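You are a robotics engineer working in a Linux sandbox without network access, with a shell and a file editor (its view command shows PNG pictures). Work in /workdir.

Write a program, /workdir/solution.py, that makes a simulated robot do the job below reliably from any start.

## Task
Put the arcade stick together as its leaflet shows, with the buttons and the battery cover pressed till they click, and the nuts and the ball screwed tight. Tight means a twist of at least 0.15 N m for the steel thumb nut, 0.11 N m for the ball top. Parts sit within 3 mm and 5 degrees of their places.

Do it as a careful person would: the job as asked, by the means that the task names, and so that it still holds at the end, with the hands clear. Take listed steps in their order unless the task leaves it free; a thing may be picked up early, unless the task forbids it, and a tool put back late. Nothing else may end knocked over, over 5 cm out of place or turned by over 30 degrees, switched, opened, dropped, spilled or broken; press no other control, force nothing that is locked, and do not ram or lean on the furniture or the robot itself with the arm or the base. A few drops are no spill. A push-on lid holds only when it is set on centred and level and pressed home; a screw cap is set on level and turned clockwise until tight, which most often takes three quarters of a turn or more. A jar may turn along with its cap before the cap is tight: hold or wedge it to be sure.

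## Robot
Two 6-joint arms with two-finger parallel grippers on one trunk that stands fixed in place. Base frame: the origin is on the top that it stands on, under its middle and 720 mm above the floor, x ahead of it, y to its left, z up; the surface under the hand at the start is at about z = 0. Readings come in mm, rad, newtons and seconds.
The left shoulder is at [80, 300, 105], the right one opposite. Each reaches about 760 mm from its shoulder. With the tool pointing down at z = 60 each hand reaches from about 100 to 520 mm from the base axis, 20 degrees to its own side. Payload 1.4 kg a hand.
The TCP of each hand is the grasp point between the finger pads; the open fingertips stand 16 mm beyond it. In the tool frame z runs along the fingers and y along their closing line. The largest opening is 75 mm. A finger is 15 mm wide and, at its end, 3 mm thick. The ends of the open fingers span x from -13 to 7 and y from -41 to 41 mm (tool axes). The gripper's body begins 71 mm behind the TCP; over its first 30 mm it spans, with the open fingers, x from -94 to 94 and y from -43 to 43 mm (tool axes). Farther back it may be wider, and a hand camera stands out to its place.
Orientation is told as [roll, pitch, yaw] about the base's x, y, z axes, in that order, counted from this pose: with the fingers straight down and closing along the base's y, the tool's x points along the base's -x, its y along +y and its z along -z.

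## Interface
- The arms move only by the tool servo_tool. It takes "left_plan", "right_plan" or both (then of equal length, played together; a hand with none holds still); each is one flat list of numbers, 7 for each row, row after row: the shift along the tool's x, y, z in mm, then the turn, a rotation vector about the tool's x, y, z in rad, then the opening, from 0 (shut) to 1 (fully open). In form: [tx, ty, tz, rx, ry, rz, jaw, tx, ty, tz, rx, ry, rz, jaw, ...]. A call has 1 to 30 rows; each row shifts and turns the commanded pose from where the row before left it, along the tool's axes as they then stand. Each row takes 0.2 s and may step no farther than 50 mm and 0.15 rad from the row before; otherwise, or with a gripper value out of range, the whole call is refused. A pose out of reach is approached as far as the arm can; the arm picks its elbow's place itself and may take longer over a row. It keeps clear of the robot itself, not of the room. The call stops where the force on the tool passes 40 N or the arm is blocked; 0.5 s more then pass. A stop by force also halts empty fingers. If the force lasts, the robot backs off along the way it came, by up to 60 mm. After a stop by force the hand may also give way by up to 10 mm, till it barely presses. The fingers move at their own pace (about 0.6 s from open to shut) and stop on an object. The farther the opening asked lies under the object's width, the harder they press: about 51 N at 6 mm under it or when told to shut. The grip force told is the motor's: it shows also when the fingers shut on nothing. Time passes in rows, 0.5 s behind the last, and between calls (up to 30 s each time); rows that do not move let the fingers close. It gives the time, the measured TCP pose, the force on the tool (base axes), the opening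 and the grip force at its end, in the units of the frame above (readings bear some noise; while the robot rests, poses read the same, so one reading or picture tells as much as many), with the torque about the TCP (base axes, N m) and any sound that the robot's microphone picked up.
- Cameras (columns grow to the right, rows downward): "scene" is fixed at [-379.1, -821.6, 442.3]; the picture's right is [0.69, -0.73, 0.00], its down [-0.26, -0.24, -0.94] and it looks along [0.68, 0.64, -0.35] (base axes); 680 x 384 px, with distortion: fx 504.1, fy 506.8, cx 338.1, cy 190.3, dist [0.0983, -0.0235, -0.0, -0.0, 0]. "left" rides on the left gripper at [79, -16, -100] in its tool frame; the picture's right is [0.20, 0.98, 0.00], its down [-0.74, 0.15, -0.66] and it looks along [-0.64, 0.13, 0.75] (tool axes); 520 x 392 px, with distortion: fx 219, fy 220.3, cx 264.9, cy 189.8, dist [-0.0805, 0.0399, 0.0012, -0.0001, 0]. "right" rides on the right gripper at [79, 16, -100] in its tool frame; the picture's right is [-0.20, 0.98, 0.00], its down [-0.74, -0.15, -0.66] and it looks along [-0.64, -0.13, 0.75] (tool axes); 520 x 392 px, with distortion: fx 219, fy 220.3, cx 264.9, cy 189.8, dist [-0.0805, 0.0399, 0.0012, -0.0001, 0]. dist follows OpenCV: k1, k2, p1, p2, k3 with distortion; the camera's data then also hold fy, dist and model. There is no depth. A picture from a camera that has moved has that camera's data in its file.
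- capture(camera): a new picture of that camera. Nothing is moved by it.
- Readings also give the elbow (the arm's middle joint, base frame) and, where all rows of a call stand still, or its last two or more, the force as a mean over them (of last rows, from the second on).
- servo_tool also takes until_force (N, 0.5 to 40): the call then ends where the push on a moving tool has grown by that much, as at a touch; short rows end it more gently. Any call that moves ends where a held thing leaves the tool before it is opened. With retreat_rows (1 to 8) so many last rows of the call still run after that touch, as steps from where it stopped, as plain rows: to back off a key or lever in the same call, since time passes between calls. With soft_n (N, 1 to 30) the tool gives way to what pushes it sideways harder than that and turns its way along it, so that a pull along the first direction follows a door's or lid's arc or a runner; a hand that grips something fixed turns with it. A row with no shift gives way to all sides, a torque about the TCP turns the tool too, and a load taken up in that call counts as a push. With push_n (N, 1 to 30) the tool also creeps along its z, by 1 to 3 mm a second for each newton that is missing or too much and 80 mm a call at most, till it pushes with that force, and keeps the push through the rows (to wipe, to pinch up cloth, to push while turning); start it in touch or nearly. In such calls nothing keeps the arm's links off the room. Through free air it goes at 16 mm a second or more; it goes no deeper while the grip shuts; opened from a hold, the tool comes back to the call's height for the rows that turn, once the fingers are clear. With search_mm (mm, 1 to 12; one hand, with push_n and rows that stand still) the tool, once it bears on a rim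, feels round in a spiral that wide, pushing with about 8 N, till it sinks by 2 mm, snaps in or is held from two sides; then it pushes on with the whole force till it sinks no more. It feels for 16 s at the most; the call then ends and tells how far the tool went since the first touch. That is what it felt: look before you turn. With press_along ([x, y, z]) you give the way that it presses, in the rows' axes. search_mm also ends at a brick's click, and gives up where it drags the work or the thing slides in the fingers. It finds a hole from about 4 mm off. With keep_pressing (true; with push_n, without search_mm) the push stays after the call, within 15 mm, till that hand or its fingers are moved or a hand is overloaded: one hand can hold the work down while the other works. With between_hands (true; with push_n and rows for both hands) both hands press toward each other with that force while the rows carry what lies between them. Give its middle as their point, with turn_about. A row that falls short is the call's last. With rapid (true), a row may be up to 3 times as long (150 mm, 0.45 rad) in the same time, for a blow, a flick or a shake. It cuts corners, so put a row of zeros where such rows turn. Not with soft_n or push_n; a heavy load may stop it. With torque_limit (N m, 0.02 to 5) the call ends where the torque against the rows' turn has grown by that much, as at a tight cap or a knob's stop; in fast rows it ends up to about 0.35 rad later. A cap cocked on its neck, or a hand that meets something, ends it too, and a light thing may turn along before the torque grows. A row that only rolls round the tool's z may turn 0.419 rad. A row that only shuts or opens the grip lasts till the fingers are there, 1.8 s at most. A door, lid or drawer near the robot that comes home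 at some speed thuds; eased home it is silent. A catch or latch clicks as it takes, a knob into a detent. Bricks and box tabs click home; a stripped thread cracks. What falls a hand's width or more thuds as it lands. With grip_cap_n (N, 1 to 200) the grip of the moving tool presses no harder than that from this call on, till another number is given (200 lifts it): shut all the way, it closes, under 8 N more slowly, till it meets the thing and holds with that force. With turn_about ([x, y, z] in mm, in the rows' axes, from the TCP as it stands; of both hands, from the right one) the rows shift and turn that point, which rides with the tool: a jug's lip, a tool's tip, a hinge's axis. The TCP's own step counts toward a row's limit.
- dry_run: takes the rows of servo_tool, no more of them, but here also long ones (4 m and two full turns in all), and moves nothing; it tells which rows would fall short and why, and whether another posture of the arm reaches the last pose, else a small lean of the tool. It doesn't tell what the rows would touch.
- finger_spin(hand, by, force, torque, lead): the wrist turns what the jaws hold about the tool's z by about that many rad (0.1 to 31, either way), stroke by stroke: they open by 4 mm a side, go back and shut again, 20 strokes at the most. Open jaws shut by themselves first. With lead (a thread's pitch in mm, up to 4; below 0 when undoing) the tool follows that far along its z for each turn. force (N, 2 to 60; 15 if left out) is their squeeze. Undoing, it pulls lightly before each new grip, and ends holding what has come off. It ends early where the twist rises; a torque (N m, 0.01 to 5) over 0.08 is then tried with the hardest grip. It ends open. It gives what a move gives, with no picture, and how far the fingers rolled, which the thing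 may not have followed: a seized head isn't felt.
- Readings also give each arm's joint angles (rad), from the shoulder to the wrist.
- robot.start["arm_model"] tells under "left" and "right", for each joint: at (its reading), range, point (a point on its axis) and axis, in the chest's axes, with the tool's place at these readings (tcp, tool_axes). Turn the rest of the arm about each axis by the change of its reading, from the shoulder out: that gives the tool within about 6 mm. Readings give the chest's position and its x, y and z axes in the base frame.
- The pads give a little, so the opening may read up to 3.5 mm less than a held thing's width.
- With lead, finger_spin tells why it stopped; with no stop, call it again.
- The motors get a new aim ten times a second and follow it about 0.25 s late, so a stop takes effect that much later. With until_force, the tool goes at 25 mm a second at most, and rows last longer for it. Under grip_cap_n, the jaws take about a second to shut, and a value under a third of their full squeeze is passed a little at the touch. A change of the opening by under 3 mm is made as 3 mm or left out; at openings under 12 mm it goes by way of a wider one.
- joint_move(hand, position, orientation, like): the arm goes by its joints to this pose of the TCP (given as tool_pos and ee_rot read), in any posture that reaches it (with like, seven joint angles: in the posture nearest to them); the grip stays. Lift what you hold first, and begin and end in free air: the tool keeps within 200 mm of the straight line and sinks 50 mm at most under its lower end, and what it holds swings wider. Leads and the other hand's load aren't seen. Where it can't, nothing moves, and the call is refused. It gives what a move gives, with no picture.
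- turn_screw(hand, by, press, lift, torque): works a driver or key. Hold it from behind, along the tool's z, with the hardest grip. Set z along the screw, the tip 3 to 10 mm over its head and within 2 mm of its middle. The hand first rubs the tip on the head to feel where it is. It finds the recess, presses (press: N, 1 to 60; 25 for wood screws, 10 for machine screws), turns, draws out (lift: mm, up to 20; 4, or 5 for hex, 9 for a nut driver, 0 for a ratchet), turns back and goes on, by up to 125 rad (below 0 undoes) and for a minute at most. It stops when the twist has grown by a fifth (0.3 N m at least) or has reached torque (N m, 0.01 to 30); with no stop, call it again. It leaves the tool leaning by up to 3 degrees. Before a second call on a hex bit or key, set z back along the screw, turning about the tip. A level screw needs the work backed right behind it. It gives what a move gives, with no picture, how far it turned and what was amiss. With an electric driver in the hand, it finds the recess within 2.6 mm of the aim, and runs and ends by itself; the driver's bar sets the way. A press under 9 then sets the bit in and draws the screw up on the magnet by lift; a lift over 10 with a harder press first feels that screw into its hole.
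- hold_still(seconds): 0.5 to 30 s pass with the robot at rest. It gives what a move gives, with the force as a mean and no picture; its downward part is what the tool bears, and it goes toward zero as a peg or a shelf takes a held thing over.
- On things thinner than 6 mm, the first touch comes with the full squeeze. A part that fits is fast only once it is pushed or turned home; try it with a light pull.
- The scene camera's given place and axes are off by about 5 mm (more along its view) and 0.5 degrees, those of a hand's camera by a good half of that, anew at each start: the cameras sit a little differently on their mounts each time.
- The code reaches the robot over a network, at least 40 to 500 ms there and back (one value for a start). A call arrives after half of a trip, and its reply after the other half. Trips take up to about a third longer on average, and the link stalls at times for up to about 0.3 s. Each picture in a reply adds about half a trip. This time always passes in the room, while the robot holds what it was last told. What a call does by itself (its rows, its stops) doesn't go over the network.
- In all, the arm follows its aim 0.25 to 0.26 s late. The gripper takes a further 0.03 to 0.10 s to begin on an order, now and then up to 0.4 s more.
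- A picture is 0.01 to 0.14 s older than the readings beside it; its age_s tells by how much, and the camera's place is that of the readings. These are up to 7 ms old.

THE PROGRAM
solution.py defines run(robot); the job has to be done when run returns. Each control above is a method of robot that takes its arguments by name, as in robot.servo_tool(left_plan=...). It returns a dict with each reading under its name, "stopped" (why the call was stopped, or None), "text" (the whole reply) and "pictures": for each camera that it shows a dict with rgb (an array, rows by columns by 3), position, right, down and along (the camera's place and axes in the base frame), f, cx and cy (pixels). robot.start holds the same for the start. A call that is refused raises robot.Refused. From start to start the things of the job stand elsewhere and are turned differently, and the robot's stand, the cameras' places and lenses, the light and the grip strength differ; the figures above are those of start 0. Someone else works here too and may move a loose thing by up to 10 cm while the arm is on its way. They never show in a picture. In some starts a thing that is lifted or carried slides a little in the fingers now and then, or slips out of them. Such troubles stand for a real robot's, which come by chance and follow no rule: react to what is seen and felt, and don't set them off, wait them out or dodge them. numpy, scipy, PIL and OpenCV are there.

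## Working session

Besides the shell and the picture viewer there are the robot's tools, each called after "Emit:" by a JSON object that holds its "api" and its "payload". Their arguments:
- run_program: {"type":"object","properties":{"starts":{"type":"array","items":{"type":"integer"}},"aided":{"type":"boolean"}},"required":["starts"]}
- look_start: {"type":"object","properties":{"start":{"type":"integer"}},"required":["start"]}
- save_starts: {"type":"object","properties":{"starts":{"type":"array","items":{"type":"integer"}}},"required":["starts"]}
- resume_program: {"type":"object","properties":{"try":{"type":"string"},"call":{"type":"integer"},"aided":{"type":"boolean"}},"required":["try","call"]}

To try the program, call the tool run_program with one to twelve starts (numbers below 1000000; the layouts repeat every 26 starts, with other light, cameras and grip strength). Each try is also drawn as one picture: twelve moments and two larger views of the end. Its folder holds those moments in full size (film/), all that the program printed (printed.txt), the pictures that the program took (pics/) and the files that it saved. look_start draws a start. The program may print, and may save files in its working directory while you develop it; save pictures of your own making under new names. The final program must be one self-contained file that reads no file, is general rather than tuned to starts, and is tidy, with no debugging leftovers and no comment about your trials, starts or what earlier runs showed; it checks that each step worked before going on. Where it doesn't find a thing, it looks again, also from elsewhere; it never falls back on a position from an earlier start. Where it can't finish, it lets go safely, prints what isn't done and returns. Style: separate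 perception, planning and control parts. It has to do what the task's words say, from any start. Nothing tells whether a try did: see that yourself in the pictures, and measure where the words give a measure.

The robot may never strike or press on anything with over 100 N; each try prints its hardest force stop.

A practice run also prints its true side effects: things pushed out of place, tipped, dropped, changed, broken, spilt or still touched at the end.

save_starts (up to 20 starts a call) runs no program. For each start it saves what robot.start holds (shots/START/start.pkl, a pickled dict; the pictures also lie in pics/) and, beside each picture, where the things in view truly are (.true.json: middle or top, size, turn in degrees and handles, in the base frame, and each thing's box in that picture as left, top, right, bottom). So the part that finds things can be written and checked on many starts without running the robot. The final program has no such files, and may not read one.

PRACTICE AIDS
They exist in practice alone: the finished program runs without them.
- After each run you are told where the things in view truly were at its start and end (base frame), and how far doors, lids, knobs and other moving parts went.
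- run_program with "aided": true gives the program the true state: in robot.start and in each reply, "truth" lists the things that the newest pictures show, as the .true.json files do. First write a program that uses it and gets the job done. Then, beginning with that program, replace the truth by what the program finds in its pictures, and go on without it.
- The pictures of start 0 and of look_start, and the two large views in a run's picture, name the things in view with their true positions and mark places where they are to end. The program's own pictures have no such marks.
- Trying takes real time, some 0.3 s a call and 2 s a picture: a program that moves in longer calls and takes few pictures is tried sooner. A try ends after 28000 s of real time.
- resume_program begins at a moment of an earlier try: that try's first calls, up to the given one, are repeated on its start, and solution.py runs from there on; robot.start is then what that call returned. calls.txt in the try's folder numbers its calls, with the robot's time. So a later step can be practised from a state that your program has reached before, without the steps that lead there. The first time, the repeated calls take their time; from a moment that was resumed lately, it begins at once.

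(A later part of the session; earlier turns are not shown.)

```bash
cd /workdir && cat src/36_scene.py && cat src/20_kit.py
```

```text
class Scene:
    """What the hand's camera has shown of the case, the parts and the rest of the table."""
    FAIR_FIT, GOOD_FIT, SURE_FIT = 0.62, 0.73, 0.85
    CASE_SHIFT = spread([1.5, 1.5, 0.01], [0.01, 0.01, 0.5])

    def __init__(self, calibration):
        self.calibration = calibration
        self.loose, self.mounted = [], []
        self.clutter, self.bare, self.first_views = np.zeros((0, 3)), [], []

    def fixtures(self, case):
        """The solids that stand on the case, with their poses in the world."""
        return [(stud, case) for stud in CASE_STUDS] + [solid for thing in self.mounted for solid in thing.solids(case)]

    def standing(self, but=None):
        """The solids of the case, of what is on it and of the loose parts, with their poses in the world."""
        case = self.calibration.case()
        loose = [solid for thing in self.loose if thing is not but for solid in thing.solids()]
        return [(CASE_BODY, case)] + self.fixtures(case) + loose

    def view(self, shot, solids=None):
        """A shot's view, hidden by the hand and the given solids, or else by the case with what is on it."""
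        if solids is None:
            solids = [(CASE_BODY, self.calibration.case())] + self.fixtures(self.calibration.case())
        tool = self.calibration.tool(shot.stance.joints, shot.stance.drive)
        hand = [(piece, tool @ pose) for piece, pose in hand_pieces(shot.stance.width)]
        held = shot.held.solids(tool) if shot.held else []
        return View(shot.picture, tool @ self.calibration.seat(), [*hand, *held, *solids])

    # ------------------------------------------------------------------ the hand and the case

    def see_fingers(self, shot):
        """Learns the camera's seat on the hand from the outline of the empty fingers."""
        def clear(points):
            x, y, z = points.T
            apart_from_other = (shot.stance.width > 10) | (np.abs(y) > 1.2 + 0.12 * np.maximum(0, -z - 5)) & (x > 0)
            return (np.abs(z - FINGER_SECTIONS[1][0]) > 0.2) & (z > -50) & (x > -32) & apart_from_other
        calibration = self.calibration
        covariance = calibration.covariance[calibration.SEAT, calibration.SEAT] + calibration.TOOL_NOISE
        fit = shot.picture.fit(finger(-1, shot.stance.width) + finger(1, shot.stance.width),
                               inverse(calibration.seat()), covariance, (), 6.0, clear)
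        if fit.support > 0.5:
            calibration.add_finger_view(fit)

    def _fit_case(self, shot, seen, covariance, reach):
        """Fits the case's marks, from and to a pose in the camera's frame."""
        view = self.view(shot, ())
        blockers = view.blockers + [(piece, pose, 1.0) for piece, pose in self.fixtures(seen)]
        return shot.picture.fit(CASE_MARKS, seen, covariance, blockers, reach)

    def _case_by_rings(self, shot):
        """Fits the case with no regard to where it last stood; None if too few rings show."""
        view = self.view(shot, ())
        rough, known, found = ring_pattern(view)
        if len(known) < 3:
            return None
        pixels, guess = shot.picture.pixels(carry(view.back, found)), view.back @ rough
        covariance = self.calibration.view_noise(shot.stance, rough) + spread([20, 20, 0.01], [0.01, 0.01, 10])
        prior = np.linalg.cholesky(np.linalg.inv(covariance)).T

        def misfit(step):
            return np.r_[(shot.picture.pixels(carry(guess @ nudge(step), known)) - pixels).ravel(), prior @ step]
        seen = guess @ nudge(least_squares(misfit, np.zeros(6), loss="soft_l1", x_scale="jac").x)
        for reach in (8.0, 3.0):
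            fit = self._fit_case(shot, seen, covariance, reach)
            seen = fit.pose
        return fit if fit.seen > 100 and fit.support > 0.6 else None

    def see_case(self, shot):
        """Learns from the case in a picture; gives its pose as seen from there, or None if it is not seen."""
        calibration, fit = self.calibration, None
        if calibration.knows_case:
            expected, covariance = calibration.case_in_view(shot.stance)
            fit = self._fit_case(shot, expected, covariance + self.CASE_SHIFT, 8.0)
            if fit.seen < 40:
                return None
        if fit is None or fit.support < 0.6:
            fit = self._case_by_rings(shot)
            if fit is None:
                return None
        if calibration.knows_case:
            moved = step_of(inverse(expected) @ fit.pose)[[0, 1, 5]]
            leeway = 3 * np.sqrt(np.diag(covariance))[[0, 1, 5]] + [1.5, 1.5, 0.6 * DEG]
        if not calibration.knows_case or (np.abs(moved) > leeway).any():
            calibration.add_case_place(calibration.camera(shot.stance) @ fit.pose)
        calibration.add_view(shot.stance, fit)
        return calibration.camera(shot.stance) @ fit.pose

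    # ------------------------------------------------------------------ loose parts

    def known(self, kind):
        return [thing for thing in self.loose if thing.kind is kind]

    def among_others(self, thing, views):
        """The views, hidden also by the loose parts round a thing."""
        others = [solid for other in self.loose if other is not thing and apart(other.pose, thing.pose) < 120
                  for solid in other.solids()]
        return [view.behind(others) for view in views]

    def vacant(self, place):
        """Whether a part may lie at a place: on the arm's share of the table, and not within anything known."""
        spot = place.pose[:2, 3]
        in_clutter = np.linalg.norm(self.clutter[:, :2] - spot, axis=1).min(initial=np.inf) < 8
        return (TABLE_SIDES[0] < spot[1] < TABLE_SIDES[1] and np.linalg.norm(spot - ARM_FOOT[:2]) < 600
                and (np.abs(spot - ARM_FOOT[:2]) > FOOT_PLATE).any() and not in_clutter
                and not any(thing.covers(place) for thing in self.loose))

    def candidates(self, kind, views):
        """What shows whole and might be a part of a kind that stands on the table; the likeliest first."""
        places = filter(self.vacant, likely_places(kind, views))
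        return filter(None, (examine(place, self.among_others(place, views), share=0.85) for place in places))

    def take_stock(self, shots, kinds, least):
        """Checks the known parts that show, and looks for missing ones that fit at least so well.

        Of look-alikes the best fit wins. The joystick unit comes first, as its plate's ends look like the cover."""
        views = [self.view(shot) for shot in shots]
        for thing in list(self.loose):
            again = examine(thing, self.among_others(thing, views), 0.2)
            if again and again.score > self.FAIR_FIT:
                thing.pose = again.pose
            elif again and again.score < 0.5:
                self.loose.remove(thing)
        missing = Counter(kinds) - Counter(thing.kind for thing in self.loose)
        found = [thing for kind, count in missing.items() for thing in islice(self.candidates(kind, views), count + 4)]
        for thing in sorted(found, key=lambda thing: (thing.kind is not JOYSTICK, -thing.score)):
            if thing.score > least and missing[thing.kind] and self.vacant(thing):
                missing[thing.kind] -= 1
                self.loose.append(thing)

    def dismiss(self, thing):
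        """Forgets a part that the fingers did not find, and takes nothing that shows there for one again."""
        self.loose.remove(thing)
        self.clutter = np.vstack([self.clutter, thing.pose[:3, 3]])

    def map_clutter(self, shots):
        """Notes bare patches of the table, and takes what hides a wide one for a slope that rises away from the arm.

        Whatever stands beyond the table's edge is taken for a low wall along it."""
        self.first_views = [self.view(shot, self.standing()) for shot in shots]
        layers = [view.from_above("wood", 0.0) for view in self.first_views]
        seen = sum(weight for _, weight in layers) > 0
        bare = np.any([shown * weight > 0.04 for shown, weight in layers], 0)
        roomy = cv2.blur(bare.astype(np.float32), (21, 21)) > 0.97
        self.bare = [at for at in CELLS[::8, ::8][roomy[::8, ::8]] if at[1] > TABLE_SIDES[0] + 50]
        own_foot = (np.abs(CELLS - ARM_FOOT[:2]) < FOOT_PLATE + 35).all(-1)
        covered = cv2.morphologyEx((seen & ~bare & ~own_foot).astype(np.uint8), cv2.MORPH_CLOSE, np.ones((3, 3)))
        narrow, wide = (cv2.morphologyEx(covered, cv2.MORPH_OPEN, np.ones((size, size))) for size in (7, 15))
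        height = np.zeros(covered.shape)
        for i in range(1, len(height)):
            height[i] = wide[i] * (height[i - 1] + 2.1 * CELL)
        beyond = narrow * (np.abs(CELLS[..., 0] - 300) < 200) * (CELLS[..., 1] < TABLE_SIDES[0] + 40)
        height = np.maximum(height, 100.0 * beyond.any(0))
        cells, height = CELLS[::2, ::4].reshape(-1, 2), height[::2, ::4].ravel()
        self.clutter = np.vstack([np.c_[cells, np.full(len(cells), z)][height >= z] for z in np.arange(5, 260, 15.0)])

    # ------------------------------------------------------------------ a part that has fallen

    def traces(self, kind, shots, lost_at):
        """Places on the table and on the case where such a part may have come to lie; the likeliest first."""
        views, to_case = [self.view(shot, self.standing()) for shot in shots], inverse(self.calibration.case())
        found = [patch for floor in (0.0, CASE_TOP) for patch in new_patches(kind, views, self.first_views, floor)
                 if (np.abs((to_case @ patch.pose)[:2, 3]) < CASE_HALF).all() == (floor > 0)
                 and self.vacant(patch) and ((patch.pose[:2, 3] - ARM_FOOT[:2]) * [1, -1] > FOOT_PLATE).any()]
        found.sort(key=lambda patch: np.hypot(apart(patch.pose, lost_at), 100) / patch.score)
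        return [patch.pose for patch in found]

    def see_fallen(self, kind, shots, place):
        """The part as it lies near a place, or None if it is not there."""
        views = [self.view(shot, self.standing()) for shot in shots]
        thing = Sighting(kind, views).near(place)
        if thing.stands:
            thing = examine(Thing(kind, thing.upright_on(place[2, 3])), views)
        return thing if thing and thing.score > self.GOOD_FIT else None

    # ------------------------------------------------------------------ the part in the hand

    def see_grasped(self, shot, thing):
        """The part in the tool's frame, from a picture in which it is gripped and still stands on the table."""
        fit = self.view(shot).fit_standing(thing.kind, thing.pose, upright_spread(thing.kind, 2.0, 2.0, 0.2), 4.0)
        tool = self.calibration.tool(shot.stance.joints, shot.stance.drive)
        return Thing(thing.kind, inverse(tool) @ fit.pose, fit.support)

    def see_held(self, shot):
        """The held part again. It may have sunk in the fingers or, less likely, have swung in them."""
        held, tool = shot.held, self.calibration.tool(shot.stance.joints, shot.stance.drive)
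        view, to_part = self.view(shot, ()), adjoint(inverse(held.pose))

        def fitted(covariance, reach, doubt):
            pose = tool @ held.pose
            for window in (reach, 2.0):
                fit = view.fit(held.kind.pieces, pose, covariance, window)
                pose = fit.pose
            return Thing(held.kind, inverse(tool) @ pose, fit.support - doubt)
        best = max(fitted(spread([0.1, 0.1, 1.0], 0.1), 2.5, 0.0), fitted(spread([0.1, 0.1, 5.0], 0.1), 12.0, 0.1),
                   fitted(to_part @ spread([2.0, 0.3, 4.0], [0.5, 5.0, 0.5]) @ to_part.T, 16.0, 0.2),
                   key=lambda thing: thing.score)
        return best if best.score > 0.68 and np.linalg.norm((best.pose - held.pose)[:3, 3]) > 1.0 else held

    def see_mounted(self, shot, case, thing, mm):
        """A part on the case, fitted to a picture that shows the case at the given pose."""
        view = self.view(shot, [(CASE_BODY, case @ shift(z=-1.0))] + self.fixtures(case))
        fit = view.fit(thing.kind.pieces, case @ thing.pose, upright_spread(thing.kind, mm, mm, 0.1), 3.0)
        return Thing(thing.kind, inverse(case) @ fit.pose, fit.support)
# ========================================================================= the kit
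# The case's frame lies in the middle of its top: x to the player's right, y away from them.
# A part's frame lies in the middle of its foot.

CASE_TOP = 46.0
CASE_HALF = (134.7, 87.8)
RINGS = {"green": (100, 8), "yellow": (52, 10), "red": (4, 2),
         "purple": (96, -46), "orange": (48, -44), "blue": (0, -52)}
SMALL_HOLES = ((62, 63), (106, 63))
BAY, WELL = (-14, 59), (-88, -8)
STUDS = ((-88, -52), (-88, 36))
STUD_TOP = 19.0

CASE_BODY = block(*CASE_HALF, (-CASE_TOP, 0), outlined=False)
CASE_STUDS = [lathe([(3, 0), (3, STUD_TOP)], at, outlined=False, sides=12) for at in STUDS]
CASE_MARKS = [block(*CASE_HALF, (0,)), block(27.55, 15.45, (0,), BAY), block(22.75, 22.75, (0,), WELL),
              *(lathe([(radius, 0)], at) for at in RINGS.values() for radius in (20.7, 15.2)),
              *(lathe([(11.6, 0)], at) for at in SMALL_HOLES)]

# A paint is a hue and its leeway in degrees, and ranges of saturation and brightness, under a warm white light.
WHITE_LIGHT = np.array([1.06, 1.0, 0.88])
PAINTS = {"red": (3, 10, (0.45, 1), (0.12, 1)), "orange": (24, 6.5, (0.78, 1), (0.38, 1)),
          "yellow": (53, 7.5, (0.7, 1), (0.3, 1)), "green": (115, 28, (0.35, 1), (0.15, 1)),
          "blue": (210, 16, (0.38, 1), (0.25, 1)), "purple": (285, 30, (0.28, 1), (0.18, 1)),
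          "teal": (171, 16, (0.35, 1), (0.15, 1)), "white": (0, 180, (0, 0.34), (0.48, 1)),
          "steel": (0, 180, (0, 0.42), (0.3, 1)), "grey": (0, 180, (0, 0.36), (0.17, 0.75)),
          "black": (0, 180, (0, 0.5), (0, 0.45)), "wood": (37, 9, (0.42, 0.92), (0.13, 1))}


@dataclass(eq=False)
class Kind:
    """What a sort of part looks like, and where the fingers take it."""
    name: str
    pieces: list
    paint: str
    face: Piece             # a flat patch that shows the paint from wherever it is seen
    grip_widths: tuple      # across its y, and for a box also across its x
    grip_height: float      # of the pads' hold, above the foot
    grip_depth: float       # how far the fingertips reach beyond that hold
    waist: float            # the height at which it is taken when it has fallen over
    period: float = 0.0     # the turn after which it looks the same; 0 if it is round
    shade: float = -1.0     # the height up to which its outline melts into its shadow on the table

    def __post_init__(self):
        self.solids = [piece for piece in self.pieces if not piece.flat]
        self.corners = np.vstack([piece.points for piece in self.solids])
        self.height = self.corners[:, 2].max()
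        self.radius = np.hypot(*self.corners[:, :2].T).max()
        self.rise = self.height - self.grip_height + self.grip_depth    # how far it reaches up between the fingers

    def resting(self, turned):
        """Its pose when so turned, with its middle over the origin and its lowest point level with that."""
        pose = turned @ shift(z=-self.height / 2)
        return shift(z=-carry(pose, self.corners)[:, 2].min()) @ pose

    def skew(self, grasp):
        """How far a box is from lying square between the fingers, for a pose of the tool in its frame."""
        angle = abs(wrap(np.arctan2(grasp[0, 1], grasp[1, 1]), np.pi / 2))
        return angle if len(self.grip_widths) > 1 and angle > 10 * DEG else 0.0

    def width(self, grasp):
        """Between the fingers."""
        skew = self.skew(grasp)
        return self.grip_widths[0 if abs(grasp[1, 1]) > 0.7 else -1] / np.cos(skew) + 14 * np.tan(skew)

    def opening(self, grasp):
        """That the fingers come down with."""
        return min(self.width(grasp) + 12, FULL_OPENING)

    def leeway(self, grasp):
        """How far from its middle a box can be taken, as a shift in its frame."""
        across = int(abs(grasp[1, 1]) > 0.7)
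        length, width = self.grip_widths[across], self.grip_widths[1 - across]
        return np.eye(2)[1 - across] * max(0.0, (length - width * np.tan(self.skew(grasp))) / 2 - 6)

    def awkward(self, grasp):
        """Whether a grip is askew, far off the middle, or leans so far that the camera cannot place the part."""
        return (self.skew(grasp) > 0 or np.hypot(*carry(grasp, [0, 0, FINGER_TIP])[:2]) > 8
                or tilt_of(grasp @ FINGERS_DOWN) > 20 * DEG)


def button(colour, radius):
    pieces = [lathe([(radius - 3.2, 0), (radius - 3.2, 16)], outlined=False, dark=True),
              lathe([(radius, 16), (radius, 19)]),
              lathe([(radius - 4, 19), (radius - 4, 27), (radius - 5, 28)], blends=True)]
    return Kind(f"{colour} button", pieces, colour, lathe([(radius - 1, 22)]), (2 * radius - 8,), 25.5, 3.5, 17)


BUTTONS = {"white": button("white", 14), **{colour: button(colour, 17) for colour in RINGS}}
BATTERY = Kind("battery pack", [block(27, 15, (0, 32)), block(12.8, 5.5, (32,))],
               "teal", block(27, 15, (24,)), (30, 54), 29, 3.5, 18, np.pi)
COVER = Kind("battery cover", [block(30.5, 19, (0.3, 13.7), corner=2), block(27.6, 15.6, (0.3,))],
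             "grey", block(30.7, 19, (11,)), (38, 61.4), 8.5, 5.5, 7, np.pi, 1)
JOYSTICK = Kind("joystick unit",
                [block(22, 22, (0, 22), dark=True), block(25.9, 58, (22, 29.8)), block(25.9, 58, (29.8,)),
                 lathe([(4.5, 29.8), (4.5, 66.8)], sides=16), lathe([(3, 66.8), (3, 75.3)], sides=16),
                 lathe([(3.4, 29.8)], (0, 44), sides=16), lathe([(3.4, 29.8)], (0, -44), sides=16)],
                "steel", block(25.9, 58, (29.8,)), (9,), 52, 12, 52, np.pi, 28)
NUT = Kind("thumb nut", [lathe([(11.5, 0), (11.5, 9)]), lathe([(11.5, 9)]), lathe([(2.9, 9)], sides=16)],
           "steel", lathe([(11.5, 9)]), (23,), 5, 3.5, 4.5)
SLEEVE = Kind("shaft sleeve", [lathe([(8.7, 0), (8.7, 32.6)]), lathe([(5.1, 32.6)])], "red", lathe([(8.7, 16)]),
              (17.4,), 23, 9, 19)
WASHER = Kind("dust washer", [lathe([(20.7, 0), (20.7, 3)]), lathe([(13.5, 3), (13.5, 10.8)], blends=True),
                              lathe([(9.6, 10.8)])], "black", lathe([(21, 4)]), (26.5,), 8.2, 3, 3)
BALL = Kind("ball top", [lathe([(17 * np.cos(a), 15 + 17 * np.sin(a)) for a in np.linspace(-1.08, 1.5, 14)], sides=32),
                         lathe([(3.2, 0)], sides=16)],
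            "red", lathe([(17, 15)]), (34,), 15, 8, 15)


@dataclass(eq=False)
class Step:
    """One part's way into the case. Heights are those of its foot above the case's top."""
    kind: Kind
    place: tuple
    entry: float            # where it first can meet anything
    inside: float           # it cannot get so low unless it has found its way in
    seat: float
    clicks: bool = False
    turns: float = 0.0      # the length of its thread


LEAFLET = [Step(BATTERY, BAY, 0, -5, -24), Step(COVER, BAY, 9, 5.5, 0, clicks=True),
           *(Step(BUTTONS["white"], at, 0, -5, -16, clicks=True) for at in SMALL_HOLES),
           *(Step(BUTTONS[colour], at, 0, -5, -16, clicks=True) for colour, at in RINGS.items()),
           Step(JOYSTICK, WELL, 0, -8, -22),
           *(Step(NUT, at, STUD_TOP, 15.5, 8, turns=6) for at in STUDS),
           Step(SLEEVE, WELL, 54, 40, 8), Step(WASHER, WELL, 41, 35, 8), Step(BALL, WELL, 54, 50.5, 44, turns=3)]

# A finger's cross sections: z, near and far x, and the inner and outer y at each of the two.
FINGER_SECTIONS = ((11.75, 6.4, -5.6, 0.0, 0.0, 2.4, 1.8), (-16.3, 7.8, -28.2, 0.2, 0.35, 6.4, 3.0),
                   (-52.0, 8.0, -61.3, 3.0, 5.6, 21.1, 18.0), (-71.0, 8.0, -94.0, 3.0, 5.6, 22.0, 22.0))
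FINGER_TIP, FULL_OPENING = 13.3, 75.0
HAND_BODY = block(52, 50, (-101, -70), (-42, 0), outlined=False)
CAMERA_MOUNT = block(45, 20, (-125, -84), (50, 12))
WRIST = lathe([(60, -210), (60, -101)], (-44, 0), sides=12)


def finger(side, width=0.0):
    corners = [[(x, side * (width / 2 + y), z) for x, y in ((near, inner), (near, outer), (far, inner_far),
                                                            (far, outer_far))]
               for z, near, far, inner, inner_far, outer, outer_far in FINGER_SECTIONS]
    return [Piece(corners[i] + corners[i + 1], outlined=i < 2) for i in range(len(corners) - 1)]


FINGERS = {side: finger(side) for side in (-1, 1)}


def hand_pieces(width):
    """The hand's pieces and their poses in the tool's frame."""
    return [(HAND_BODY, np.eye(4))] + [(piece, shift(y=side * width / 2))
                                       for side, pieces in FINGERS.items() for piece in pieces]
```

```bash
cd /workdir && cat src/30_outline.py && cat dev/rp.py
```

```text
# ====================================================================== perception

@dataclass
class Fit:
    pose: np.ndarray            # of the thing, in the camera's frame
    information: np.ndarray     # what the edges alone say about a step of that pose
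    measured: np.ndarray        # the step to where the edges alone would put it
    seen: int                   # outline points in view
    support: float              # the share of them that lie on an edge


def white_balance(data):
    """Gains for red, green and blue that take a camera's colour cast off the grey and white things in a picture."""
    colours = cv2.GaussianBlur(np.float32(data["rgb"]), (0, 0), 2).reshape(-1, 3) / WHITE_LIGHT
    grey = colours[(np.ptp(colours, axis=1) < 0.3 * colours.max(1)) & (colours.max(1) < 245)].mean(0)
    return np.float32(grey[1] / grey)


class Picture:
    """One picture with its lens, and the fitting of known outlines to its edges."""
    CAP = 9.0

    def __init__(self, data, gains):
        self.rgb, self.gains = np.asarray(data["rgb"]), gains
        self.size = np.array(self.rgb.shape[1::-1])
        self.focal = np.array([data["f"], data.get("fy", data["f"])], float)
        self.middle = np.array([data["cx"], data["cy"]], float)
        self.dist = np.array(data.get("dist", np.zeros(5)), float)

    @cached_property
    def _paint_bits(self):
        smooth = np.minimum(cv2.GaussianBlur(self.rgb * self.gains / 255, (0, 0), 0.7), 1)
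        h, s, v = cv2.split(cv2.cvtColor(smooth, cv2.COLOR_RGB2HSV))
        return sum(np.uint16(1 << i) * ((180 - np.abs(np.abs(h - hue) - 180) <= leeway)
                                        & (s >= saturation[0]) & (s <= saturation[1])
                                        & (v >= brightness[0]) & (v <= brightness[1] + 1e-3))
                   for i, (hue, leeway, saturation, brightness) in enumerate(PAINTS.values()))

    def painted(self, paint):
        """Which pixels show a paint: 255 where they do, else 0."""
        return np.uint8(255) * (self._paint_bits & (1 << list(PAINTS).index(paint)) > 0)

    @lru_cache(maxsize=4)
    def _edge_maps(self):
        """The picture as brightness and two colour contrasts, and their slopes by column and by row."""
        red, green, blue = cv2.split(self.rgb.astype(np.float32))
        channels = cv2.merge([(red + green + blue) / 3, red - green, (red + green) / 2 - blue])
        smooth = cv2.GaussianBlur(channels, (0, 0), 0.8)
        return channels, [cv2.Sobel(smooth, cv2.CV_32F, dx, 1 - dx) / 8 for dx in (1, 0)]

    def pixels(self, points):
        """Where points of the camera's frame show."""
        depth = np.maximum(points[..., 2], 1.0)
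        x, y = points[..., 0] / depth, points[..., 1] / depth
        k1, k2, p1, p2, k3 = self.dist
        r2 = np.minimum(x * x + y * y, 4.0)
        gain = 1 + r2 * (k1 + r2 * (k2 + r2 * k3))
        bent = np.stack([x * gain + 2 * p1 * x * y + p2 * (r2 + 2 * x * x),
                         y * gain + p1 * (r2 + 2 * y * y) + 2 * p2 * x * y], -1)
        return bent * self.focal + self.middle

    def rays(self, pixels):
        plain = (np.asarray(pixels, float).reshape(-1, 1, 2) - self.middle) / self.focal
        stop = (cv2.TERM_CRITERIA_COUNT, 20, 0)
        flat = cv2.undistortPointsIter(plain, np.eye(3), self.dist, None, None, stop).reshape(-1, 2)
        return np.c_[flat, np.ones(len(flat))]

    def shows(self, pixels, border=4):
        return ((pixels >= border) & (pixels <= self.size - 1 - border)).all(-1)

    @staticmethod
    def sample(image, pixels, how=cv2.INTER_LINEAR):
        pixels = np.ascontiguousarray(pixels, np.float32)
        return cv2.remap(image, pixels, None, how, borderMode=cv2.BORDER_REPLICATE)

    def _rim(self, piece, pose):
        """Points on the piece's outline that are in the picture, about 2.5 pixels apart, and the way it runs."""
        seen = carry(pose, piece.points)
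        flat = piece.points[:, :2] if piece.flat else 100 * seen[:, :2] / np.maximum(seen[:, 2:], 5.0)
        corners = piece.points[cv2.convexHull(flat.astype(np.float32), returnPoints=False).ravel()]
        sides = np.roll(corners, -1, 0) - corners
        lengths = np.linalg.norm(sides, axis=1) + 1e-9
        ends = np.cumsum(lengths)
        marks = np.arange(0.1, ends[-1], 0.25 + ends[-1] / 2500)
        i = np.searchsorted(ends, marks)
        ways = sides[i] / lengths[i, None]
        points = corners[i] + (marks - ends[i] + lengths[i])[:, None] * ways
        seen = carry(pose, points)
        pixels = self.pixels(seen)
        shown = self.shows(pixels) & (seen[:, 2] > 15)
        run = np.cumsum(shown * np.minimum(np.linalg.norm(pixels - np.roll(pixels, 1, 0), axis=1), 2.5))
        chosen = np.diff(run // np.clip(2.5, run[-1] / 260, run[-1] / 12 + 1e-3), prepend=0) > 0
        return points[chosen], ways[chosen]

    def outline(self, pieces, pose, blockers=(), keep=None):
        """The visible outline points in the thing's frame, their pixels and outward normals.

        Blockers are (piece, its pose in the camera's frame, margin)."""
        eye = inverse(pose)[:3, 3]
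        points, ways = [], []
        for piece in pieces:
            if piece.outlined:
                rim, way = self._rim(piece, pose)
                free = np.ones(len(rim), bool) if keep is None else keep(rim)
                for other in pieces:
                    if other is not piece:
                        free &= ~other.hides(eye, 2 * rim - eye if piece.blends else rim, -0.15)
                points.append(rim[free])
                ways.append(way[free])
        points, ways = np.vstack(points), np.vstack(ways)
        seen = carry(pose, points)
        free = ~self.hidden(seen, blockers)
        points, ways, seen = points[free], ways[free], seen[free]
        pixels = self.pixels(seen)
        tangent = self.pixels(carry(pose, points + 0.05 * ways)) - pixels
        tangent /= np.linalg.norm(tangent, axis=1)[:, None] + 1e-12
        return points, pixels, tangent[:, ::-1] * [1, -1]

    @staticmethod
    def hidden(points, blockers):
        hidden = np.zeros(len(points), bool)
        for piece, pose, margin in blockers:
            back = inverse(pose)
            hidden |= piece.hides(back[:3, 3], carry(back, points), margin)
        return hidden

    def edge_strength(self, pixels, normals):
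        """Capped contrast across an outline; pixels may hold several trial outlines."""
        by_x, by_y = (self.sample(slope, pixels) for slope in self._edge_maps()[1])
        across = np.linalg.norm(by_x * normals[..., :1] + by_y * normals[..., 1:], axis=-1)
        along = np.linalg.norm(by_y * normals[..., :1] - by_x * normals[..., 1:], axis=-1)
        return np.clip(across - 0.5 * along, 0, self.CAP).mean(-1) / self.CAP

    def _best_slide(self, pixels, normals, reach):
        """The shift in the picture that lays an outline best on edges."""
        steps = np.arange(-np.ceil(reach), np.ceil(reach) + 1)
        slides = np.stack(np.meshgrid(steps, steps), -1).reshape(-1, 2)
        few = slice(None, None, max(1, len(pixels) // 120))
        score = self.edge_strength(pixels[few] + slides[:, None], normals[few])
        return slides[np.argmax(score * (1 - 0.15 * (slides ** 2).sum(1) / reach ** 2))]

    def _edge_offsets(self, pixels, normals, reach):
        """How far the nearest clear edge lies along each normal, and its contrast."""
        steps = np.arange(-reach - 2, reach + 2.01, 0.25)
        line = pixels[:, None] + steps[:, None] * normals[:, None]
        aside = normals[:, None, ::-1] * [1, -1]
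        profile = sum(self.sample(self._edge_maps()[0], line + k * aside, cv2.INTER_CUBIC) for k in (-1, 0, 1)) / 3
        slope = 4 * np.linalg.norm(gaussian_filter1d(profile, 2.2, axis=1, order=1), axis=2)
        peak = (slope[:, 1:-1] >= slope[:, :-2]) & (slope[:, 1:-1] > slope[:, 2:]) & (np.abs(steps[1:-1]) <= reach)
        merit = peak * np.sqrt(slope[:, 1:-1]) * np.exp(-0.5 * (steps[1:-1] / reach) ** 2)
        row, best = np.arange(len(pixels)), merit.argmax(1) + 1
        before, top, after = (slope[row, best + k] for k in (-1, 0, 1))
        offset = steps[best] + 0.125 * (before - after) / np.minimum(before - 2 * top + after, -1e-6)
        return np.clip(offset, -reach, reach), top * peak.any(1)

    def fit(self, pieces, pose, covariance, blockers=(), reach=3.0, keep=None):
        """Moves a thing's pose, as far as its covariance allows, till its outline lies on edges."""
        prior, guess = np.linalg.inv(covariance), pose
        stages = ([None] if reach > 3 else []) + [3.0, 2.0, 1.5, 1.5]
        for window in stages:
            points, pixels, normals = self.outline(pieces, pose, blockers, keep)
            if len(points) < 10:
                return Fit(guess, np.zeros((6, 6)), np.zeros(6), len(points), 0.0)
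            if window is None:
                offsets, trust = normals @ self._best_slide(pixels, normals, reach), np.ones(len(points))
            else:
                offsets, contrast = self._edge_offsets(pixels, normals, window)
                trust = np.clip((contrast - 2.0) / 8.0, 0, 1)
            rates = jacobian(lambda s: (self.pixels(carry(pose @ nudge(s), points)) * normals).sum(1), np.zeros(6))
            strayed, step = step_of(inverse(guess) @ pose), np.zeros(6)
            noise = 0.6 * max(1.0, np.sqrt(len(points) / 60))
            for width in (2.0, 1.0, 0.5, 0.5) if window else (50.0,):
                weight = trust / (1 + ((offsets - rates @ step) / (width * (window or 2.0) / 2)) ** 2) / noise ** 2
                information, pull = rates.T @ (weight[:, None] * rates), rates.T @ (weight * offsets)
                step = np.linalg.solve(information + prior, pull - prior @ strayed)
            pose = pose @ nudge(step)
        measured = np.linalg.solve(information + 1e-4 * prior, pull - information @ step)
        on_edge = (np.abs(offsets - rates @ step) < 0.8) & (trust > 0.1)
        return Fit(pose, information, measured, len(points), on_edge.mean())


"""replay helpers"""
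from dbg import *
import dbg
dbg.F[0]=open('/dev/null','w')
KN={st.kind.name:st.kind for st in LEAFLET}
def rd(run): return glob.glob(f'/workdir/runs/{run}')[0]
def shots(run): return pickle.load(open(rd(run)+'/shots.pkl','rb'))
@cache
def gains(run): return white_balance(dict(rgb=cv2.imread(sorted(glob.glob('/workdir/runs/*_start%s/pics/000_right.png'%rd(run).split('start')[1]))[0])[:,:,::-1].copy()))
def pic(run,n):
    N=[s['n'] for s in shots(run)];P=sorted((f[:-4] for f in glob.glob(f'{rd(run)}/pics/*_right.png')),key=lambda f:int(os.path.basename(f).split('_')[0]))
    f=P[len(P)-len(N)+N.index(n)];d=json.load(open(f+'.json'));d['rgb']=cv2.imread(f+'.png')[:,:,::-1].copy();return Picture(d,gains(run))
def get(run,n,prev=True):
    S=shots(run);i=[s['n'] for s in S].index(n);s=S[i]
    j,_=load_ck(f"{rd(run)}/ck_{s['step']}.pkl");dbg.A[0]=j
    if len(s['values'])==len(j.calibration.values): j.calibration.values=s['values']
    return j,Shot(pic(run,n),Stance(**s['stance']),s['held'] and Thing(KN[s['held'][0]],s['held'][1],.85)),s
def draw(sh,items,scale=2,box=(0,0,520,392)): return overlay(sh.picture,items,box,scale)
```

```bash
cd /workdir && cat src/34_finder.py && sed -n 1,400p src/40_planner.py
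```

```text
CELL = 3.0
CELLS = np.stack(np.meshgrid(np.arange(0, 700, CELL), np.arange(-680, 260, CELL), indexing="ij"), -1)
TABLE_SIDES = (-600, 170)   # the y of the table's edge, and of the end of the arm's share of it


@dataclass(eq=False)
class Thing:
    """A part and its pose: in the world, in the case's frame if mounted, in the tool's if held."""
    kind: Kind
    pose: np.ndarray
    score: float = 1.0

    @property
    def stands(self):
        return tilt_of(self.pose) < 15 * DEG

    def upright_on(self, floor=0.0):
        """The pose in which it would stand on a floor, straight under its middle."""
        return upright(*carry(self.pose, [0, 0, self.kind.height / 2])[:2], floor, yaw_of(self.pose))

    def turned_over(self):
        return Thing(self.kind, self.pose @ shift(z=self.kind.height) @ turn(0, np.pi))

    def solids(self, frame=np.eye(4)):
        return [(piece, frame @ self.pose) for piece in self.kind.solids]

    def covers(self, other):
        """Whether the middle of another thing lies within this one, or nearly."""
        x, y, _ = carry(inverse(self.pose), other.pose[:3, 3])
        return (np.abs([x, y]) < np.abs(self.kind.face.points[:, :2]).max(0) + 8).all()


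class View:
    """A picture with the camera's place in the world and the solids known to be in its way."""

    def __init__(self, picture, camera, solids):
        self.picture, self.camera, self.back = picture, camera, inverse(camera)
        self.blockers = [(piece, self.back @ pose, 1.2) for piece, pose in solids]
        self._plane = None, None, None

    def behind(self, solids):
        """The same view with more solids in its way."""
        view = View(self.picture, self.camera, solids)
        view.blockers += self.blockers
        return view

    def sight(self, points):
        """The pixels of world points, and how well each is seen (0 if not at all)."""
        seen = carry(self.back, points)
        pixels, distance = self.picture.pixels(seen), np.linalg.norm(seen, axis=1)
        clear = self.picture.shows(pixels, 2) & (seen[:, 2] > 0.45 * distance) & (distance < 520)
        clear[clear] = ~self.picture.hidden(seen[clear], self.blockers)
        return pixels, clear * (200 / np.maximum(distance, 150)) ** 3

    def from_above(self, paint, height):
        """Where a paint shows on a level plane, cell by cell, and how well each cell is seen."""
        if height != self._plane[0]:
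            pixels, weight = self.sight(np.c_[CELLS.reshape(-1, 2), np.full(CELLS.size // 2, height)])
            self._plane = height, np.float32(pixels).reshape(CELLS.shape), np.float32(weight).reshape(CELLS.shape[:2])
        _, pixels, weight = self._plane
        return self.picture.sample(self.picture.painted(paint), pixels) / np.float32(255), weight

    def fit(self, pieces, pose, covariance, reach, keep=None):
        """Fits an outline; both poses are in the world."""
        blockers = [blocker for blocker in self.blockers if blocker[0] not in pieces]
        fit = self.picture.fit(pieces, self.back @ pose, covariance, blockers, reach, keep)
        fit.pose = self.camera @ fit.pose
        return fit

    def fit_standing(self, kind, pose, covariance, reach):
        return self.fit(kind.pieces, pose, covariance, reach, lambda rim: rim[:, 2] > kind.shade)


def face_stencils(face, yaw):
    """The cells inside a face and those in a band round it."""
    steps = np.arange(-np.ceil(face.radius / CELL) - 4, np.ceil(face.radius / CELL) + 5) * CELL
    cells = np.stack(np.meshgrid(steps, steps, indexing="ij"), -1) @ turn(2, yaw)[:2, :2]
    sides = ConvexHull(face.points[:, :2]).equations
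    outside = (cells @ sides[:, :2].T + sides[:, 2]).max(-1)
    return (outside < -1).astype(np.float32), ((outside > 4) & (outside < 11)).astype(np.float32)


def paint_share(views, paint, height):
    """The share of the views that show a paint in each cell, and whether the cell is seen."""
    layers = [view.from_above(paint, height) for view in views]
    total = sum(weight for _, weight in layers)
    seen = np.minimum(total / 0.1, 1)
    return seen * sum(shown * weight for shown, weight in layers) / (total + 1e-6), seen


def likely_places(kind, views):
    """Places where the kind's paint fills its face, with table and not that paint round it; best first."""
    share, seen = paint_share(views, kind.paint, kind.face.centre[2])
    wood, _ = paint_share(views, "wood", kind.face.centre[2])

    def means(stencil, *layers):
        total = cv2.filter2D(seen, -1, stencil) + 0.1 * stencil.sum()
        return [cv2.filter2D(layer, -1, stencil) / total for layer in layers]

    def likeness(inside, band):
        (filled,), (spilled, table) = means(inside, share), means(band, share, wood)
        return filled * (1 - spilled) * (0.6 + 0.4 * table)
    yaws = np.arange(0, kind.period, 12 * DEG) if kind.period else np.zeros(1)
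    scores = np.array([likeness(*face_stencils(kind.face, yaw)) for yaw in yaws])
    best = scores.max(0)
    peaks = np.argwhere((best == cv2.dilate(best, np.ones((9, 9)))) & (best > 0.2))
    return sorted((Thing(kind, upright(*CELLS[i, j], 0, yaws[scores[:, i, j].argmax()]), best[i, j]) for i, j in peaks),
                  key=lambda thing: -thing.score)


def new_patches(kind, views, earlier, floor):
    """Patches of the kind's paint on a level floor that the earlier views do not show."""
    (share, _), (before, _) = (paint_share(some, kind.paint, floor + 10) for some in (views, earlier))
    share = np.maximum(share - cv2.dilate(before, np.ones((3, 3))), 0)
    glow = cv2.GaussianBlur(share, (0, 0), 9 / CELL) - cv2.GaussianBlur(share, (0, 0), 36 / CELL)
    peaks = np.argwhere((glow == cv2.dilate(glow, np.ones((15, 15)))) & (glow > 0.04))
    return [Thing(kind, shift(*CELLS[i, j], floor), glow[i, j]) for i, j in peaks]


def upright_spread(kind, mm, degrees, height=0.5):
    """Covariance of a part that stands upright, its place known so well."""
    return spread([mm, mm, height], [0.1, 0.1, degrees if kind.period else 0.01])


def examine(thing, views, least=0.01, share=0.0):
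    """Fits a thing that stands on the table to its best views and scores it.

    Gives None if no view shows it at least that well, and such a share of it."""
    kind, pose = thing.kind, thing.pose
    probes = np.vstack([kind.face.points[::max(1, len(kind.face.points) // 8)], [0, 0, kind.height]])
    sights = [view.sight(carry(pose, probes))[1] for view in views]
    shown = np.mean(np.array(sights) > 0, 1)
    merits = np.mean(sights, 1) * shown ** 2 * (shown >= share)
    best = [i for i in np.argsort(-merits)[:4] if merits[i] > max(0.15 * merits.max(), least)]
    if not best:
        return None
    for mm, degrees, reach in ((4.0, 6.0, 7.0), (1.0, 1.5, 2.0)):
        fits = [views[i].fit_standing(kind, pose, upright_spread(kind, mm, degrees), reach) for i in best]
        weights = [merits[i] * fit.support ** 4 + 1e-9 for i, fit in zip(best, fits)]
        step = np.average([step_of(inverse(pose) @ fit.pose) for fit in fits], 0, weights)
        pose = pose @ upright(*step[:2], 0, step[5])
    return Thing(kind, pose, np.average([fit.support for fit in fits], weights=[fit.seen + 1e-9 for fit in fits]))


def ring_pattern(view):
    """The case's rough pose from its coloured rings, with the rings' middles in its frame and in the world."""
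    layers = {colour: view.from_above(colour, CASE_TOP + 2) for colour in RINGS}
    glows = {colour: np.sqrt(cv2.GaussianBlur(shown * (weight > 0), (0, 0), 12 / CELL))
             for colour, (shown, weight) in layers.items()}
    best = 0.0, np.eye(4)
    for yaw in np.arange(0, 360, 4) * DEG:
        score = sum(np.roll(glows[colour], -np.round(turn(2, yaw)[:2, :2] @ at / CELL).astype(int), (0, 1))
                    for colour, at in RINGS.items())
        if score.max() > best[0]:
            best = score.max(), upright(*CELLS.reshape(-1, 2)[score.argmax()], CASE_TOP, yaw)
    known, found = [], []
    for colour, (shown, weight) in layers.items():
        distance = np.linalg.norm(CELLS - carry(best[1], [*RINGS[colour], 0])[:2], axis=-1)
        ring = shown * (distance < 32)
        if (weight[distance < 22] > 0).all() and ring.sum() * CELL ** 2 > 300:
            known.append([*RINGS[colour], 0])
            found.append([*np.average(CELLS.reshape(-1, 2), 0, ring.ravel()), CASE_TOP + 2])
    return best[1], np.array(known, float), np.array(found)


# ======================================================================== planning

TRAVEL_HEIGHT = 148.0
MOST_LEAN = 40 * DEG
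DRAG = 70.0
RELOCATION = 20.0   # the cost of setting a part down elsewhere for a better grip
STRAIGHT_ELBOW = np.arctan2(FOREARM[1], FOREARM[0])
NEAR_FOOT, NEAR_TRUNK = 235.0, 62 * DEG     # the reach under which, and the bearing from which, the arm is cramped
ARM_BASE = np.vstack([*(block(*FOOT_PLATE, (0, z), ARM_FOOT[:2]).lid for z in (30, 60)),
                      *(lathe([(48, z)], ARM_FOOT[:2], sides=24).points for z in range(70, 165, 15))])

# The sweep over the table: bearing from the arm's foot (degrees), distance, and the hand's roll (degrees).
SWEEP = ((-28, 170, -62), (-15, 300, -55), (-22, 330, 10), (-30, 230, 25), (10, 200, 0),
         (12, 325, 0), (40, 345, -20), (45, 320, 40), (58, 240, -35), (56, 225, 40))
# Views of the case: x and y from its middle, height, the hand's yaw and lean (degrees), and the opening.
CASE_VIEWS = ((-20, 90, 150, -40, 0, 75), (-50, -40, 165, 20, 0, 75), (-10, -110, 160, 70, 0, 0),
              (50, -10, 120, 100, 0, 40), (10, 0, 125, 0, 0, 0), (-30, -10, 130, 0, 25, 75),
              (-20, 10, 110, 20, 15, 0), (50, -10, 120, -70, 0, 75))


def bearing(tool):
    return np.arctan2(tool[1, 3] - ARM_FOOT[1], tool[0, 3] - ARM_FOOT[0])


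def reach(tool):
    return apart(tool, shift(*ARM_FOOT))


def outward(tool, by):
    return shift(by * np.cos(bearing(tool)), by * np.sin(bearing(tool))) @ tool


def hand_pose(point, yaw, lean=0.0):
    """The tool at a point with the fingers down, leaned about their closing line toward the camera."""
    return upright(*point, yaw) @ turn(1, -lean) @ FINGERS_DOWN


def pinch_pose(point, depth, yaw, lean):
    """The tool with its pads on a point. However it leans, its fingertips end so far under that."""
    beyond = (depth - FINGER_SECTIONS[0][1] * abs(np.sin(lean))) / np.cos(lean)
    return hand_pose(point, yaw, lean) @ shift(z=beyond - FINGER_TIP)


def grasp_pose(kind, yaw, lean=0.0):
    """The tool in a standing part's frame."""
    return pinch_pose((0, 0, kind.grip_height), kind.grip_depth, yaw, lean)


def poised(held):
    """The tool with its part resting at the origin, as nearly upright as the hand can lean."""
    grasp, lean = inverse(held.pose), np.arctan2(held.pose[0, 2], -held.pose[2, 2])
    excess = lean - np.clip(lean, -MOST_LEAN, MOST_LEAN)
    return held.kind.resting(nudge(np.r_[0, 0, 0, -excess * grasp[:3, 1]])) @ grasp


def leaned_over(tool):
    """The tool leaned as far the other way about the fingers' closing line."""
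    return tool @ turn(1, 2 * np.arctan2(-tool[2, 0], -tool[2, 2]))


def shortfall(value, wanted, scale):
    return (max(0.0, wanted - value) / scale) ** 2


class Planner:
    """Chooses poses of the tool that the arm reaches with ease and that keep the hand off other things."""

    def __init__(self, scene, arm):
        self.scene, self.calibration, self.arm = scene, scene.calibration, arm

    # ------------------------------------------------------------------ judging a pose

    def strain(self, tool):
        """Grows toward the joints' limits and a straight elbow; infinite out of reach."""
        joints = self.calibration.joints(tool)
        room, bend = joint_room(joints), joints[2] - STRAIGHT_ELBOW
        return np.inf if room < 0.04 or bend < 0.25 else shortfall(room, 0.2, 0.1) + shortfall(bend, 0.9, 0.2)

    def obstacles(self, near, but=None):
        """Points on all that stands round a place."""
        points = np.vstack([self.scene.clutter, *(carry(pose, piece.lid) for piece, pose in self.scene.standing(but))])
        return points[np.linalg.norm(points[:, :2] - near[:2, 3], axis=1) < 240]

    @staticmethod
    def clearance(tool, opening, obstacles):
        """How near the hand comes to anything that stands higher than its fingertips."""
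        points = obstacles[obstacles[:, 2] > carry(tool, [0, 0, FINGER_TIP])[2] - 1]
        pieces = hand_pieces(opening) + [(CAMERA_MOUNT, np.eye(4)), (WRIST, np.eye(4))]
        return min(piece.distance(carry(inverse(tool @ pose), points)).min(initial=np.inf) for piece, pose in pieces)

    def foot_room(self, tool):
        """About how near the hand comes to its own arm's foot."""
        return self.clearance(tool, 50, ARM_BASE) if reach(tool) < NEAR_FOOT + 40 else np.inf

    def cost(self, tool, rise, opening, obstacles):
        """Of working at a pose, which the tool must reach straight down from so much higher."""
        strain = max(self.strain(tool), self.strain(shift(z=rise) @ tool))
        clearance = self.clearance(tool, opening, obstacles) if strain < np.inf else -np.inf
        room = self.foot_room(tool) if clearance > -3 else -np.inf
        if room < -10:
            return np.inf
        roll = wrap(yaw_of(tool @ FINGERS_DOWN) - bearing(tool))
        return strain + 0.2 * roll ** 2 + shortfall(clearance, 14, 3.5) + shortfall(room, 20, 12)

    def cheapest(self, options, opening=lambda tool: None, depth=0.0):
        """Of (cost, pose) pairs, the best pose that the robot lets the tool reach and press so far down from."""
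        for cost, tool in sorted(options, key=lambda option: option[0]):
            if cost == np.inf:
                break
            if reach(tool) > NEAR_FOOT and bearing(tool) < NEAR_TRUNK:
                return tool
            poses = self.route(self.arm.tool, tool) + [shift(z=-depth) @ outward(tool, -4)]
            joints = [self.calibration.joints(pose) for pose in poses]
            if min(map(joint_room, joints)) > 0 and self.arm.may_pass(joints, opening(tool)):
                return tool
        raise Trouble("the hand finds no way to a place")

    # ------------------------------------------------------------------ getting about

    def raised(self, tool, height):
        """The tool at another height, leaned back as far as the arm needs; near its foot it may stay lower."""
        frame, room = upright(*tool[:3, 3], bearing(tool)), min(10.0, self.foot_room(tool)) - 2
        for z in np.arange(height, min(tool[2, 3], height - 45), -10):
            poses = (shift(z=z - tool[2, 3]) @ frame @ turn(1, -lean) @ inverse(frame) @ tool
                     for lean in np.arange(0, 50, 2) * DEG)
            pose = next((pose for pose in poses if self.strain(pose) < np.inf), None)
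            if pose is not None and self.foot_room(pose) > room:
                return pose
        return tool

    def way_out(self, tool, wide=True):
        """Straight up to a safe height and, if it is to be wide, well away from the arm's foot."""
        heights = [*np.arange(tool[2, 3] + 20, TRAVEL_HEIGHT - 10, 30), max(TRAVEL_HEIGHT, tool[2, 3])]
        poses = [self.raised(tool, height) for height in heights]
        if wide and reach(tool) < NEAR_FOOT - 35:
            poses.append(self.raised(outward(poses[-1], NEAR_FOOT - 25 - reach(tool)), heights[-1]))
        return poses

    def route(self, start, goal):
        """Up, across and down."""
        wide = apart(start, goal) > 25 or abs(wrap(yaw_of(start @ FINGERS_DOWN) - yaw_of(goal @ FINGERS_DOWN))) > 0.4
        return self.way_out(start, wide) + self.way_out(goal, wide)[::-1] + [goal]

    def sweep(self):
        poses = [hand_pose((upright(*ARM_FOOT[:2], 0, swing * DEG) @ [distance, 0, 155, 1])[:3], (swing + roll) * DEG)
                 for swing, distance, roll in SWEEP]
        return [self.raised(pose, pose[2, 3]) for pose in poses]

    def case_views(self):
        middle = self.calibration.case()[:2, 3]
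        return [(self.raised(hand_pose((*middle + (x, y), z), yaw * DEG, lean * DEG), z), opening)
                for x, y, z, yaw, lean, opening in CASE_VIEWS]

    def views_of(self, place):
        """Up to four poses from which the camera looks at a place from different sides."""
        poses = [self.raised(upright(*place[:2, 3], TRAVEL_HEIGHT, bearing(place) + roll) @ shift(-30) @ FINGERS_DOWN,
                             TRAVEL_HEIGHT) for roll in np.arange(-105, 106, 35) * DEG]
        poses = [pose for pose in poses if self.cost(pose, 0, 0, self.obstacles(pose)) < 15]
        return poses[::1 + len(poses) // 6][:4]

    # ------------------------------------------------------------------ handling parts

    def _placings(self, step, held):
        case, kind = self.calibration.case(), step.kind
        obstacles = self.obstacles(case @ shift(*step.place))
        tools = [case @ upright(*step.place, step.seat, yaw) @ inverse(held)
                 for yaw in np.arange(0, 2 * np.pi - 0.01, kind.period or 15 * DEG)]
        return [(self.cost(tool, step.entry - step.seat + 12, kind.width(inverse(held)) + 10, obstacles), tool)
                for tool in tools]

    def placing_cost(self, step, held):
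        return np.inf if step.kind.awkward(inverse(held)) else min(cost for cost, _ in self._placings(step, held))

    def placing(self, step, held):
        """The part's best yaw on the case; held is its pose in the tool's frame."""
        tool = self.cheapest(self._placings(step, held), depth=22.0 if step.clicks else 8.0)
        return yaw_of(inverse(self.calibration.case()) @ tool @ held)

    def grasp(self, thing, step):
        """The best pose of the tool in a part's frame, for taking it up and for setting it in.

        If need be it is an awkward one that only does to move the part elsewhere."""
        @cache
        def afterwards(yaw, lean):
            return min(self.placing_cost(step, inverse(grasp_pose(kind, yaw, lean))), RELOCATION)
        kind, obstacles, options = thing.kind, self.obstacles(thing.pose, thing), []
        ends = (0, -1, 1) if len(kind.grip_widths) > 1 and reach(thing.pose) < NEAR_FOOT else (0,)
        for lean, yaw, end in product(np.arange(-32, 41, 8) * DEG, np.arange(0, 360, 15) * DEG, ends):
            grasp = grasp_pose(kind, yaw, lean)
            grasp = shift(*end * kind.leeway(grasp)) @ grasp if end else grasp
            skew, opening = kind.skew(grasp), kind.opening(grasp)
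            if skew < 35 * DEG and opening > kind.width(grasp) + 7:
                cost = self.cost(thing.pose @ grasp, kind.rise + 10, opening, obstacles)
                if cost < np.inf:
                    cost += 10 * skew + (RELOCATION + 1 if end else afterwards(yaw if kind.period else 0.0, lean))
                    options.append((cost + (lean / 0.3) ** 2 + 1.5 * (opening > 62), thing.pose @ grasp))
        back = inverse(thing.pose)
        return back @ self.cheapest(options, lambda tool: kind.opening(back @ tool))

    def waist_grasp(self, thing):
        """The tool's pose and opening to take a fallen part square to its sides, as nearly from its top as can be."""
        def opening(tool):
            return min(np.ptp(corners @ tool[:3, 1]) + 14, FULL_OPENING)
        kind, obstacles, options = thing.kind, self.obstacles(thing.pose), []
        corners, waist = carry(thing.pose, kind.corners), carry(thing.pose, [0, 0, kind.waist])
        depth = min(9.0, waist[2] - corners[:, 2].min() - 2.5)
        for yaw, lean in product(np.arange(0, 360, 5) * DEG, np.linspace(-MOST_LEAN, MOST_LEAN, 9)):
            tool = pinch_pose(waist, depth, yaw, lean)
            grasp = inverse(thing.pose) @ tool
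            askew = max(abs(grasp[2, 1]), np.abs(grasp[:2, 1]).min() if len(kind.grip_widths) > 1 else 0.0)
            if askew < 0.25:
                off_top = tilt_of(grasp @ FINGERS_DOWN)
                options.append((self.cost(tool, 45, opening(tool), obstacles) + 40 * askew + off_top / (4 * DEG), tool))
        tool = self.cheapest(options, opening)
        return tool, opening(tool)

    def drag(self, thing):
        """How shut fingertips, pressed on its top, slide a part into the open: the tool's first pose, and its shift."""
        obstacles = self.obstacles(thing.pose, thing)
        around = np.vstack([obstacles, ARM_BASE]) * [1, 1, 0] + [0, 0, 1]

        def merit(way):
            poses = [shift(*share * way) @ thing.pose for share in np.linspace(0, 1, 7)]
            rooms = [min(piece.distance(carry(inverse(pose), around)).min() for piece in thing.kind.solids)
                     for pose in poses]
            return 4 * min(*rooms, 8) + min(rooms[-1], 40) - abs(reach(poses[-1]) - 300) / 2
        way = max((DRAG * turn(2, angle)[:2, 0] for angle in np.arange(0, 360, 7.5) * DEG), key=merit)
        top = carry(thing.pose, [0, 0, thing.kind.height])
        tools = [hand_pose(top, yaw, lean) @ shift(z=-FINGER_TIP)
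                 for yaw, lean in product(np.arange(0, 360, 10) * DEG, np.arange(-32, 41, 8) * DEG)]
        options = [(sum(self.cost(shift(*share * way) @ tool, 15, 0, obstacles) for share in (0, 0.5, 1))
                    + (tilt_of(tool @ FINGERS_DOWN) / 0.15) ** 2, tool) for tool in tools]
        return self.cheapest(options, lambda _: 0, depth=10.0), way

    def parking(self, held):
        """The best pose of the tool for setting the held part down on a bare patch of the table.

        A part that cannot be stood up in one go needs room to be taken again from the other side."""
        def cost(tool):
            uses = [tool] if tilt_of(pose @ held.pose) < DEG else [tool, leaned_over(tool)]
            return sum(self.cost(use, 20, self.arm.width + 14, obstacles) for use in uses)
        here, pose, options = self.arm.tool, poised(held), []
        for spot in (shift(*at) for at in self.scene.bare):
            obstacles = self.obstacles(spot)
            room = np.linalg.norm(obstacles[:, :2] - spot[:2, 3], axis=1).min(initial=np.inf) - held.kind.radius
            if room > 8 and 200 < reach(spot) < 430 and abs(bearing(spot)) < NEAR_TRUNK:
                extra = shortfall(room, 35, 12) + apart(spot, here) / 150
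                options += [(cost(tool) + extra, tool) for tool in spot @ turn(2, np.arange(0, 360, 45) * DEG) @ pose]
        return self.cheapest(options)

    def stroke(self, kind, seat):
        """The widest turn that the hand can make round a screwed part: its middle pose, and half its angle."""
        obstacles, runs, pitch = self.obstacles(seat), [[]], 3.5 * DEG
        for roll in np.arange(126 * DEG, -127 * DEG, -pitch):
            tool = shift(*seat[:3, 3]) @ grasp_pose(kind, bearing(seat) + roll)
            if (self.strain(tool) < 1.5 and self.foot_room(tool) > 15
                    and self.clearance(tool, kind.width(tool) + 8, obstacles) > 4):
                runs[-1].append(tool)
            else:
                runs.append([])
        run = max(runs, key=len)
        if len(run) < 15:
            raise Trouble(f"there is no room to turn the {kind.name}")
        return run[len(run) // 2], (len(run) - 1) // 2 * pitch
```

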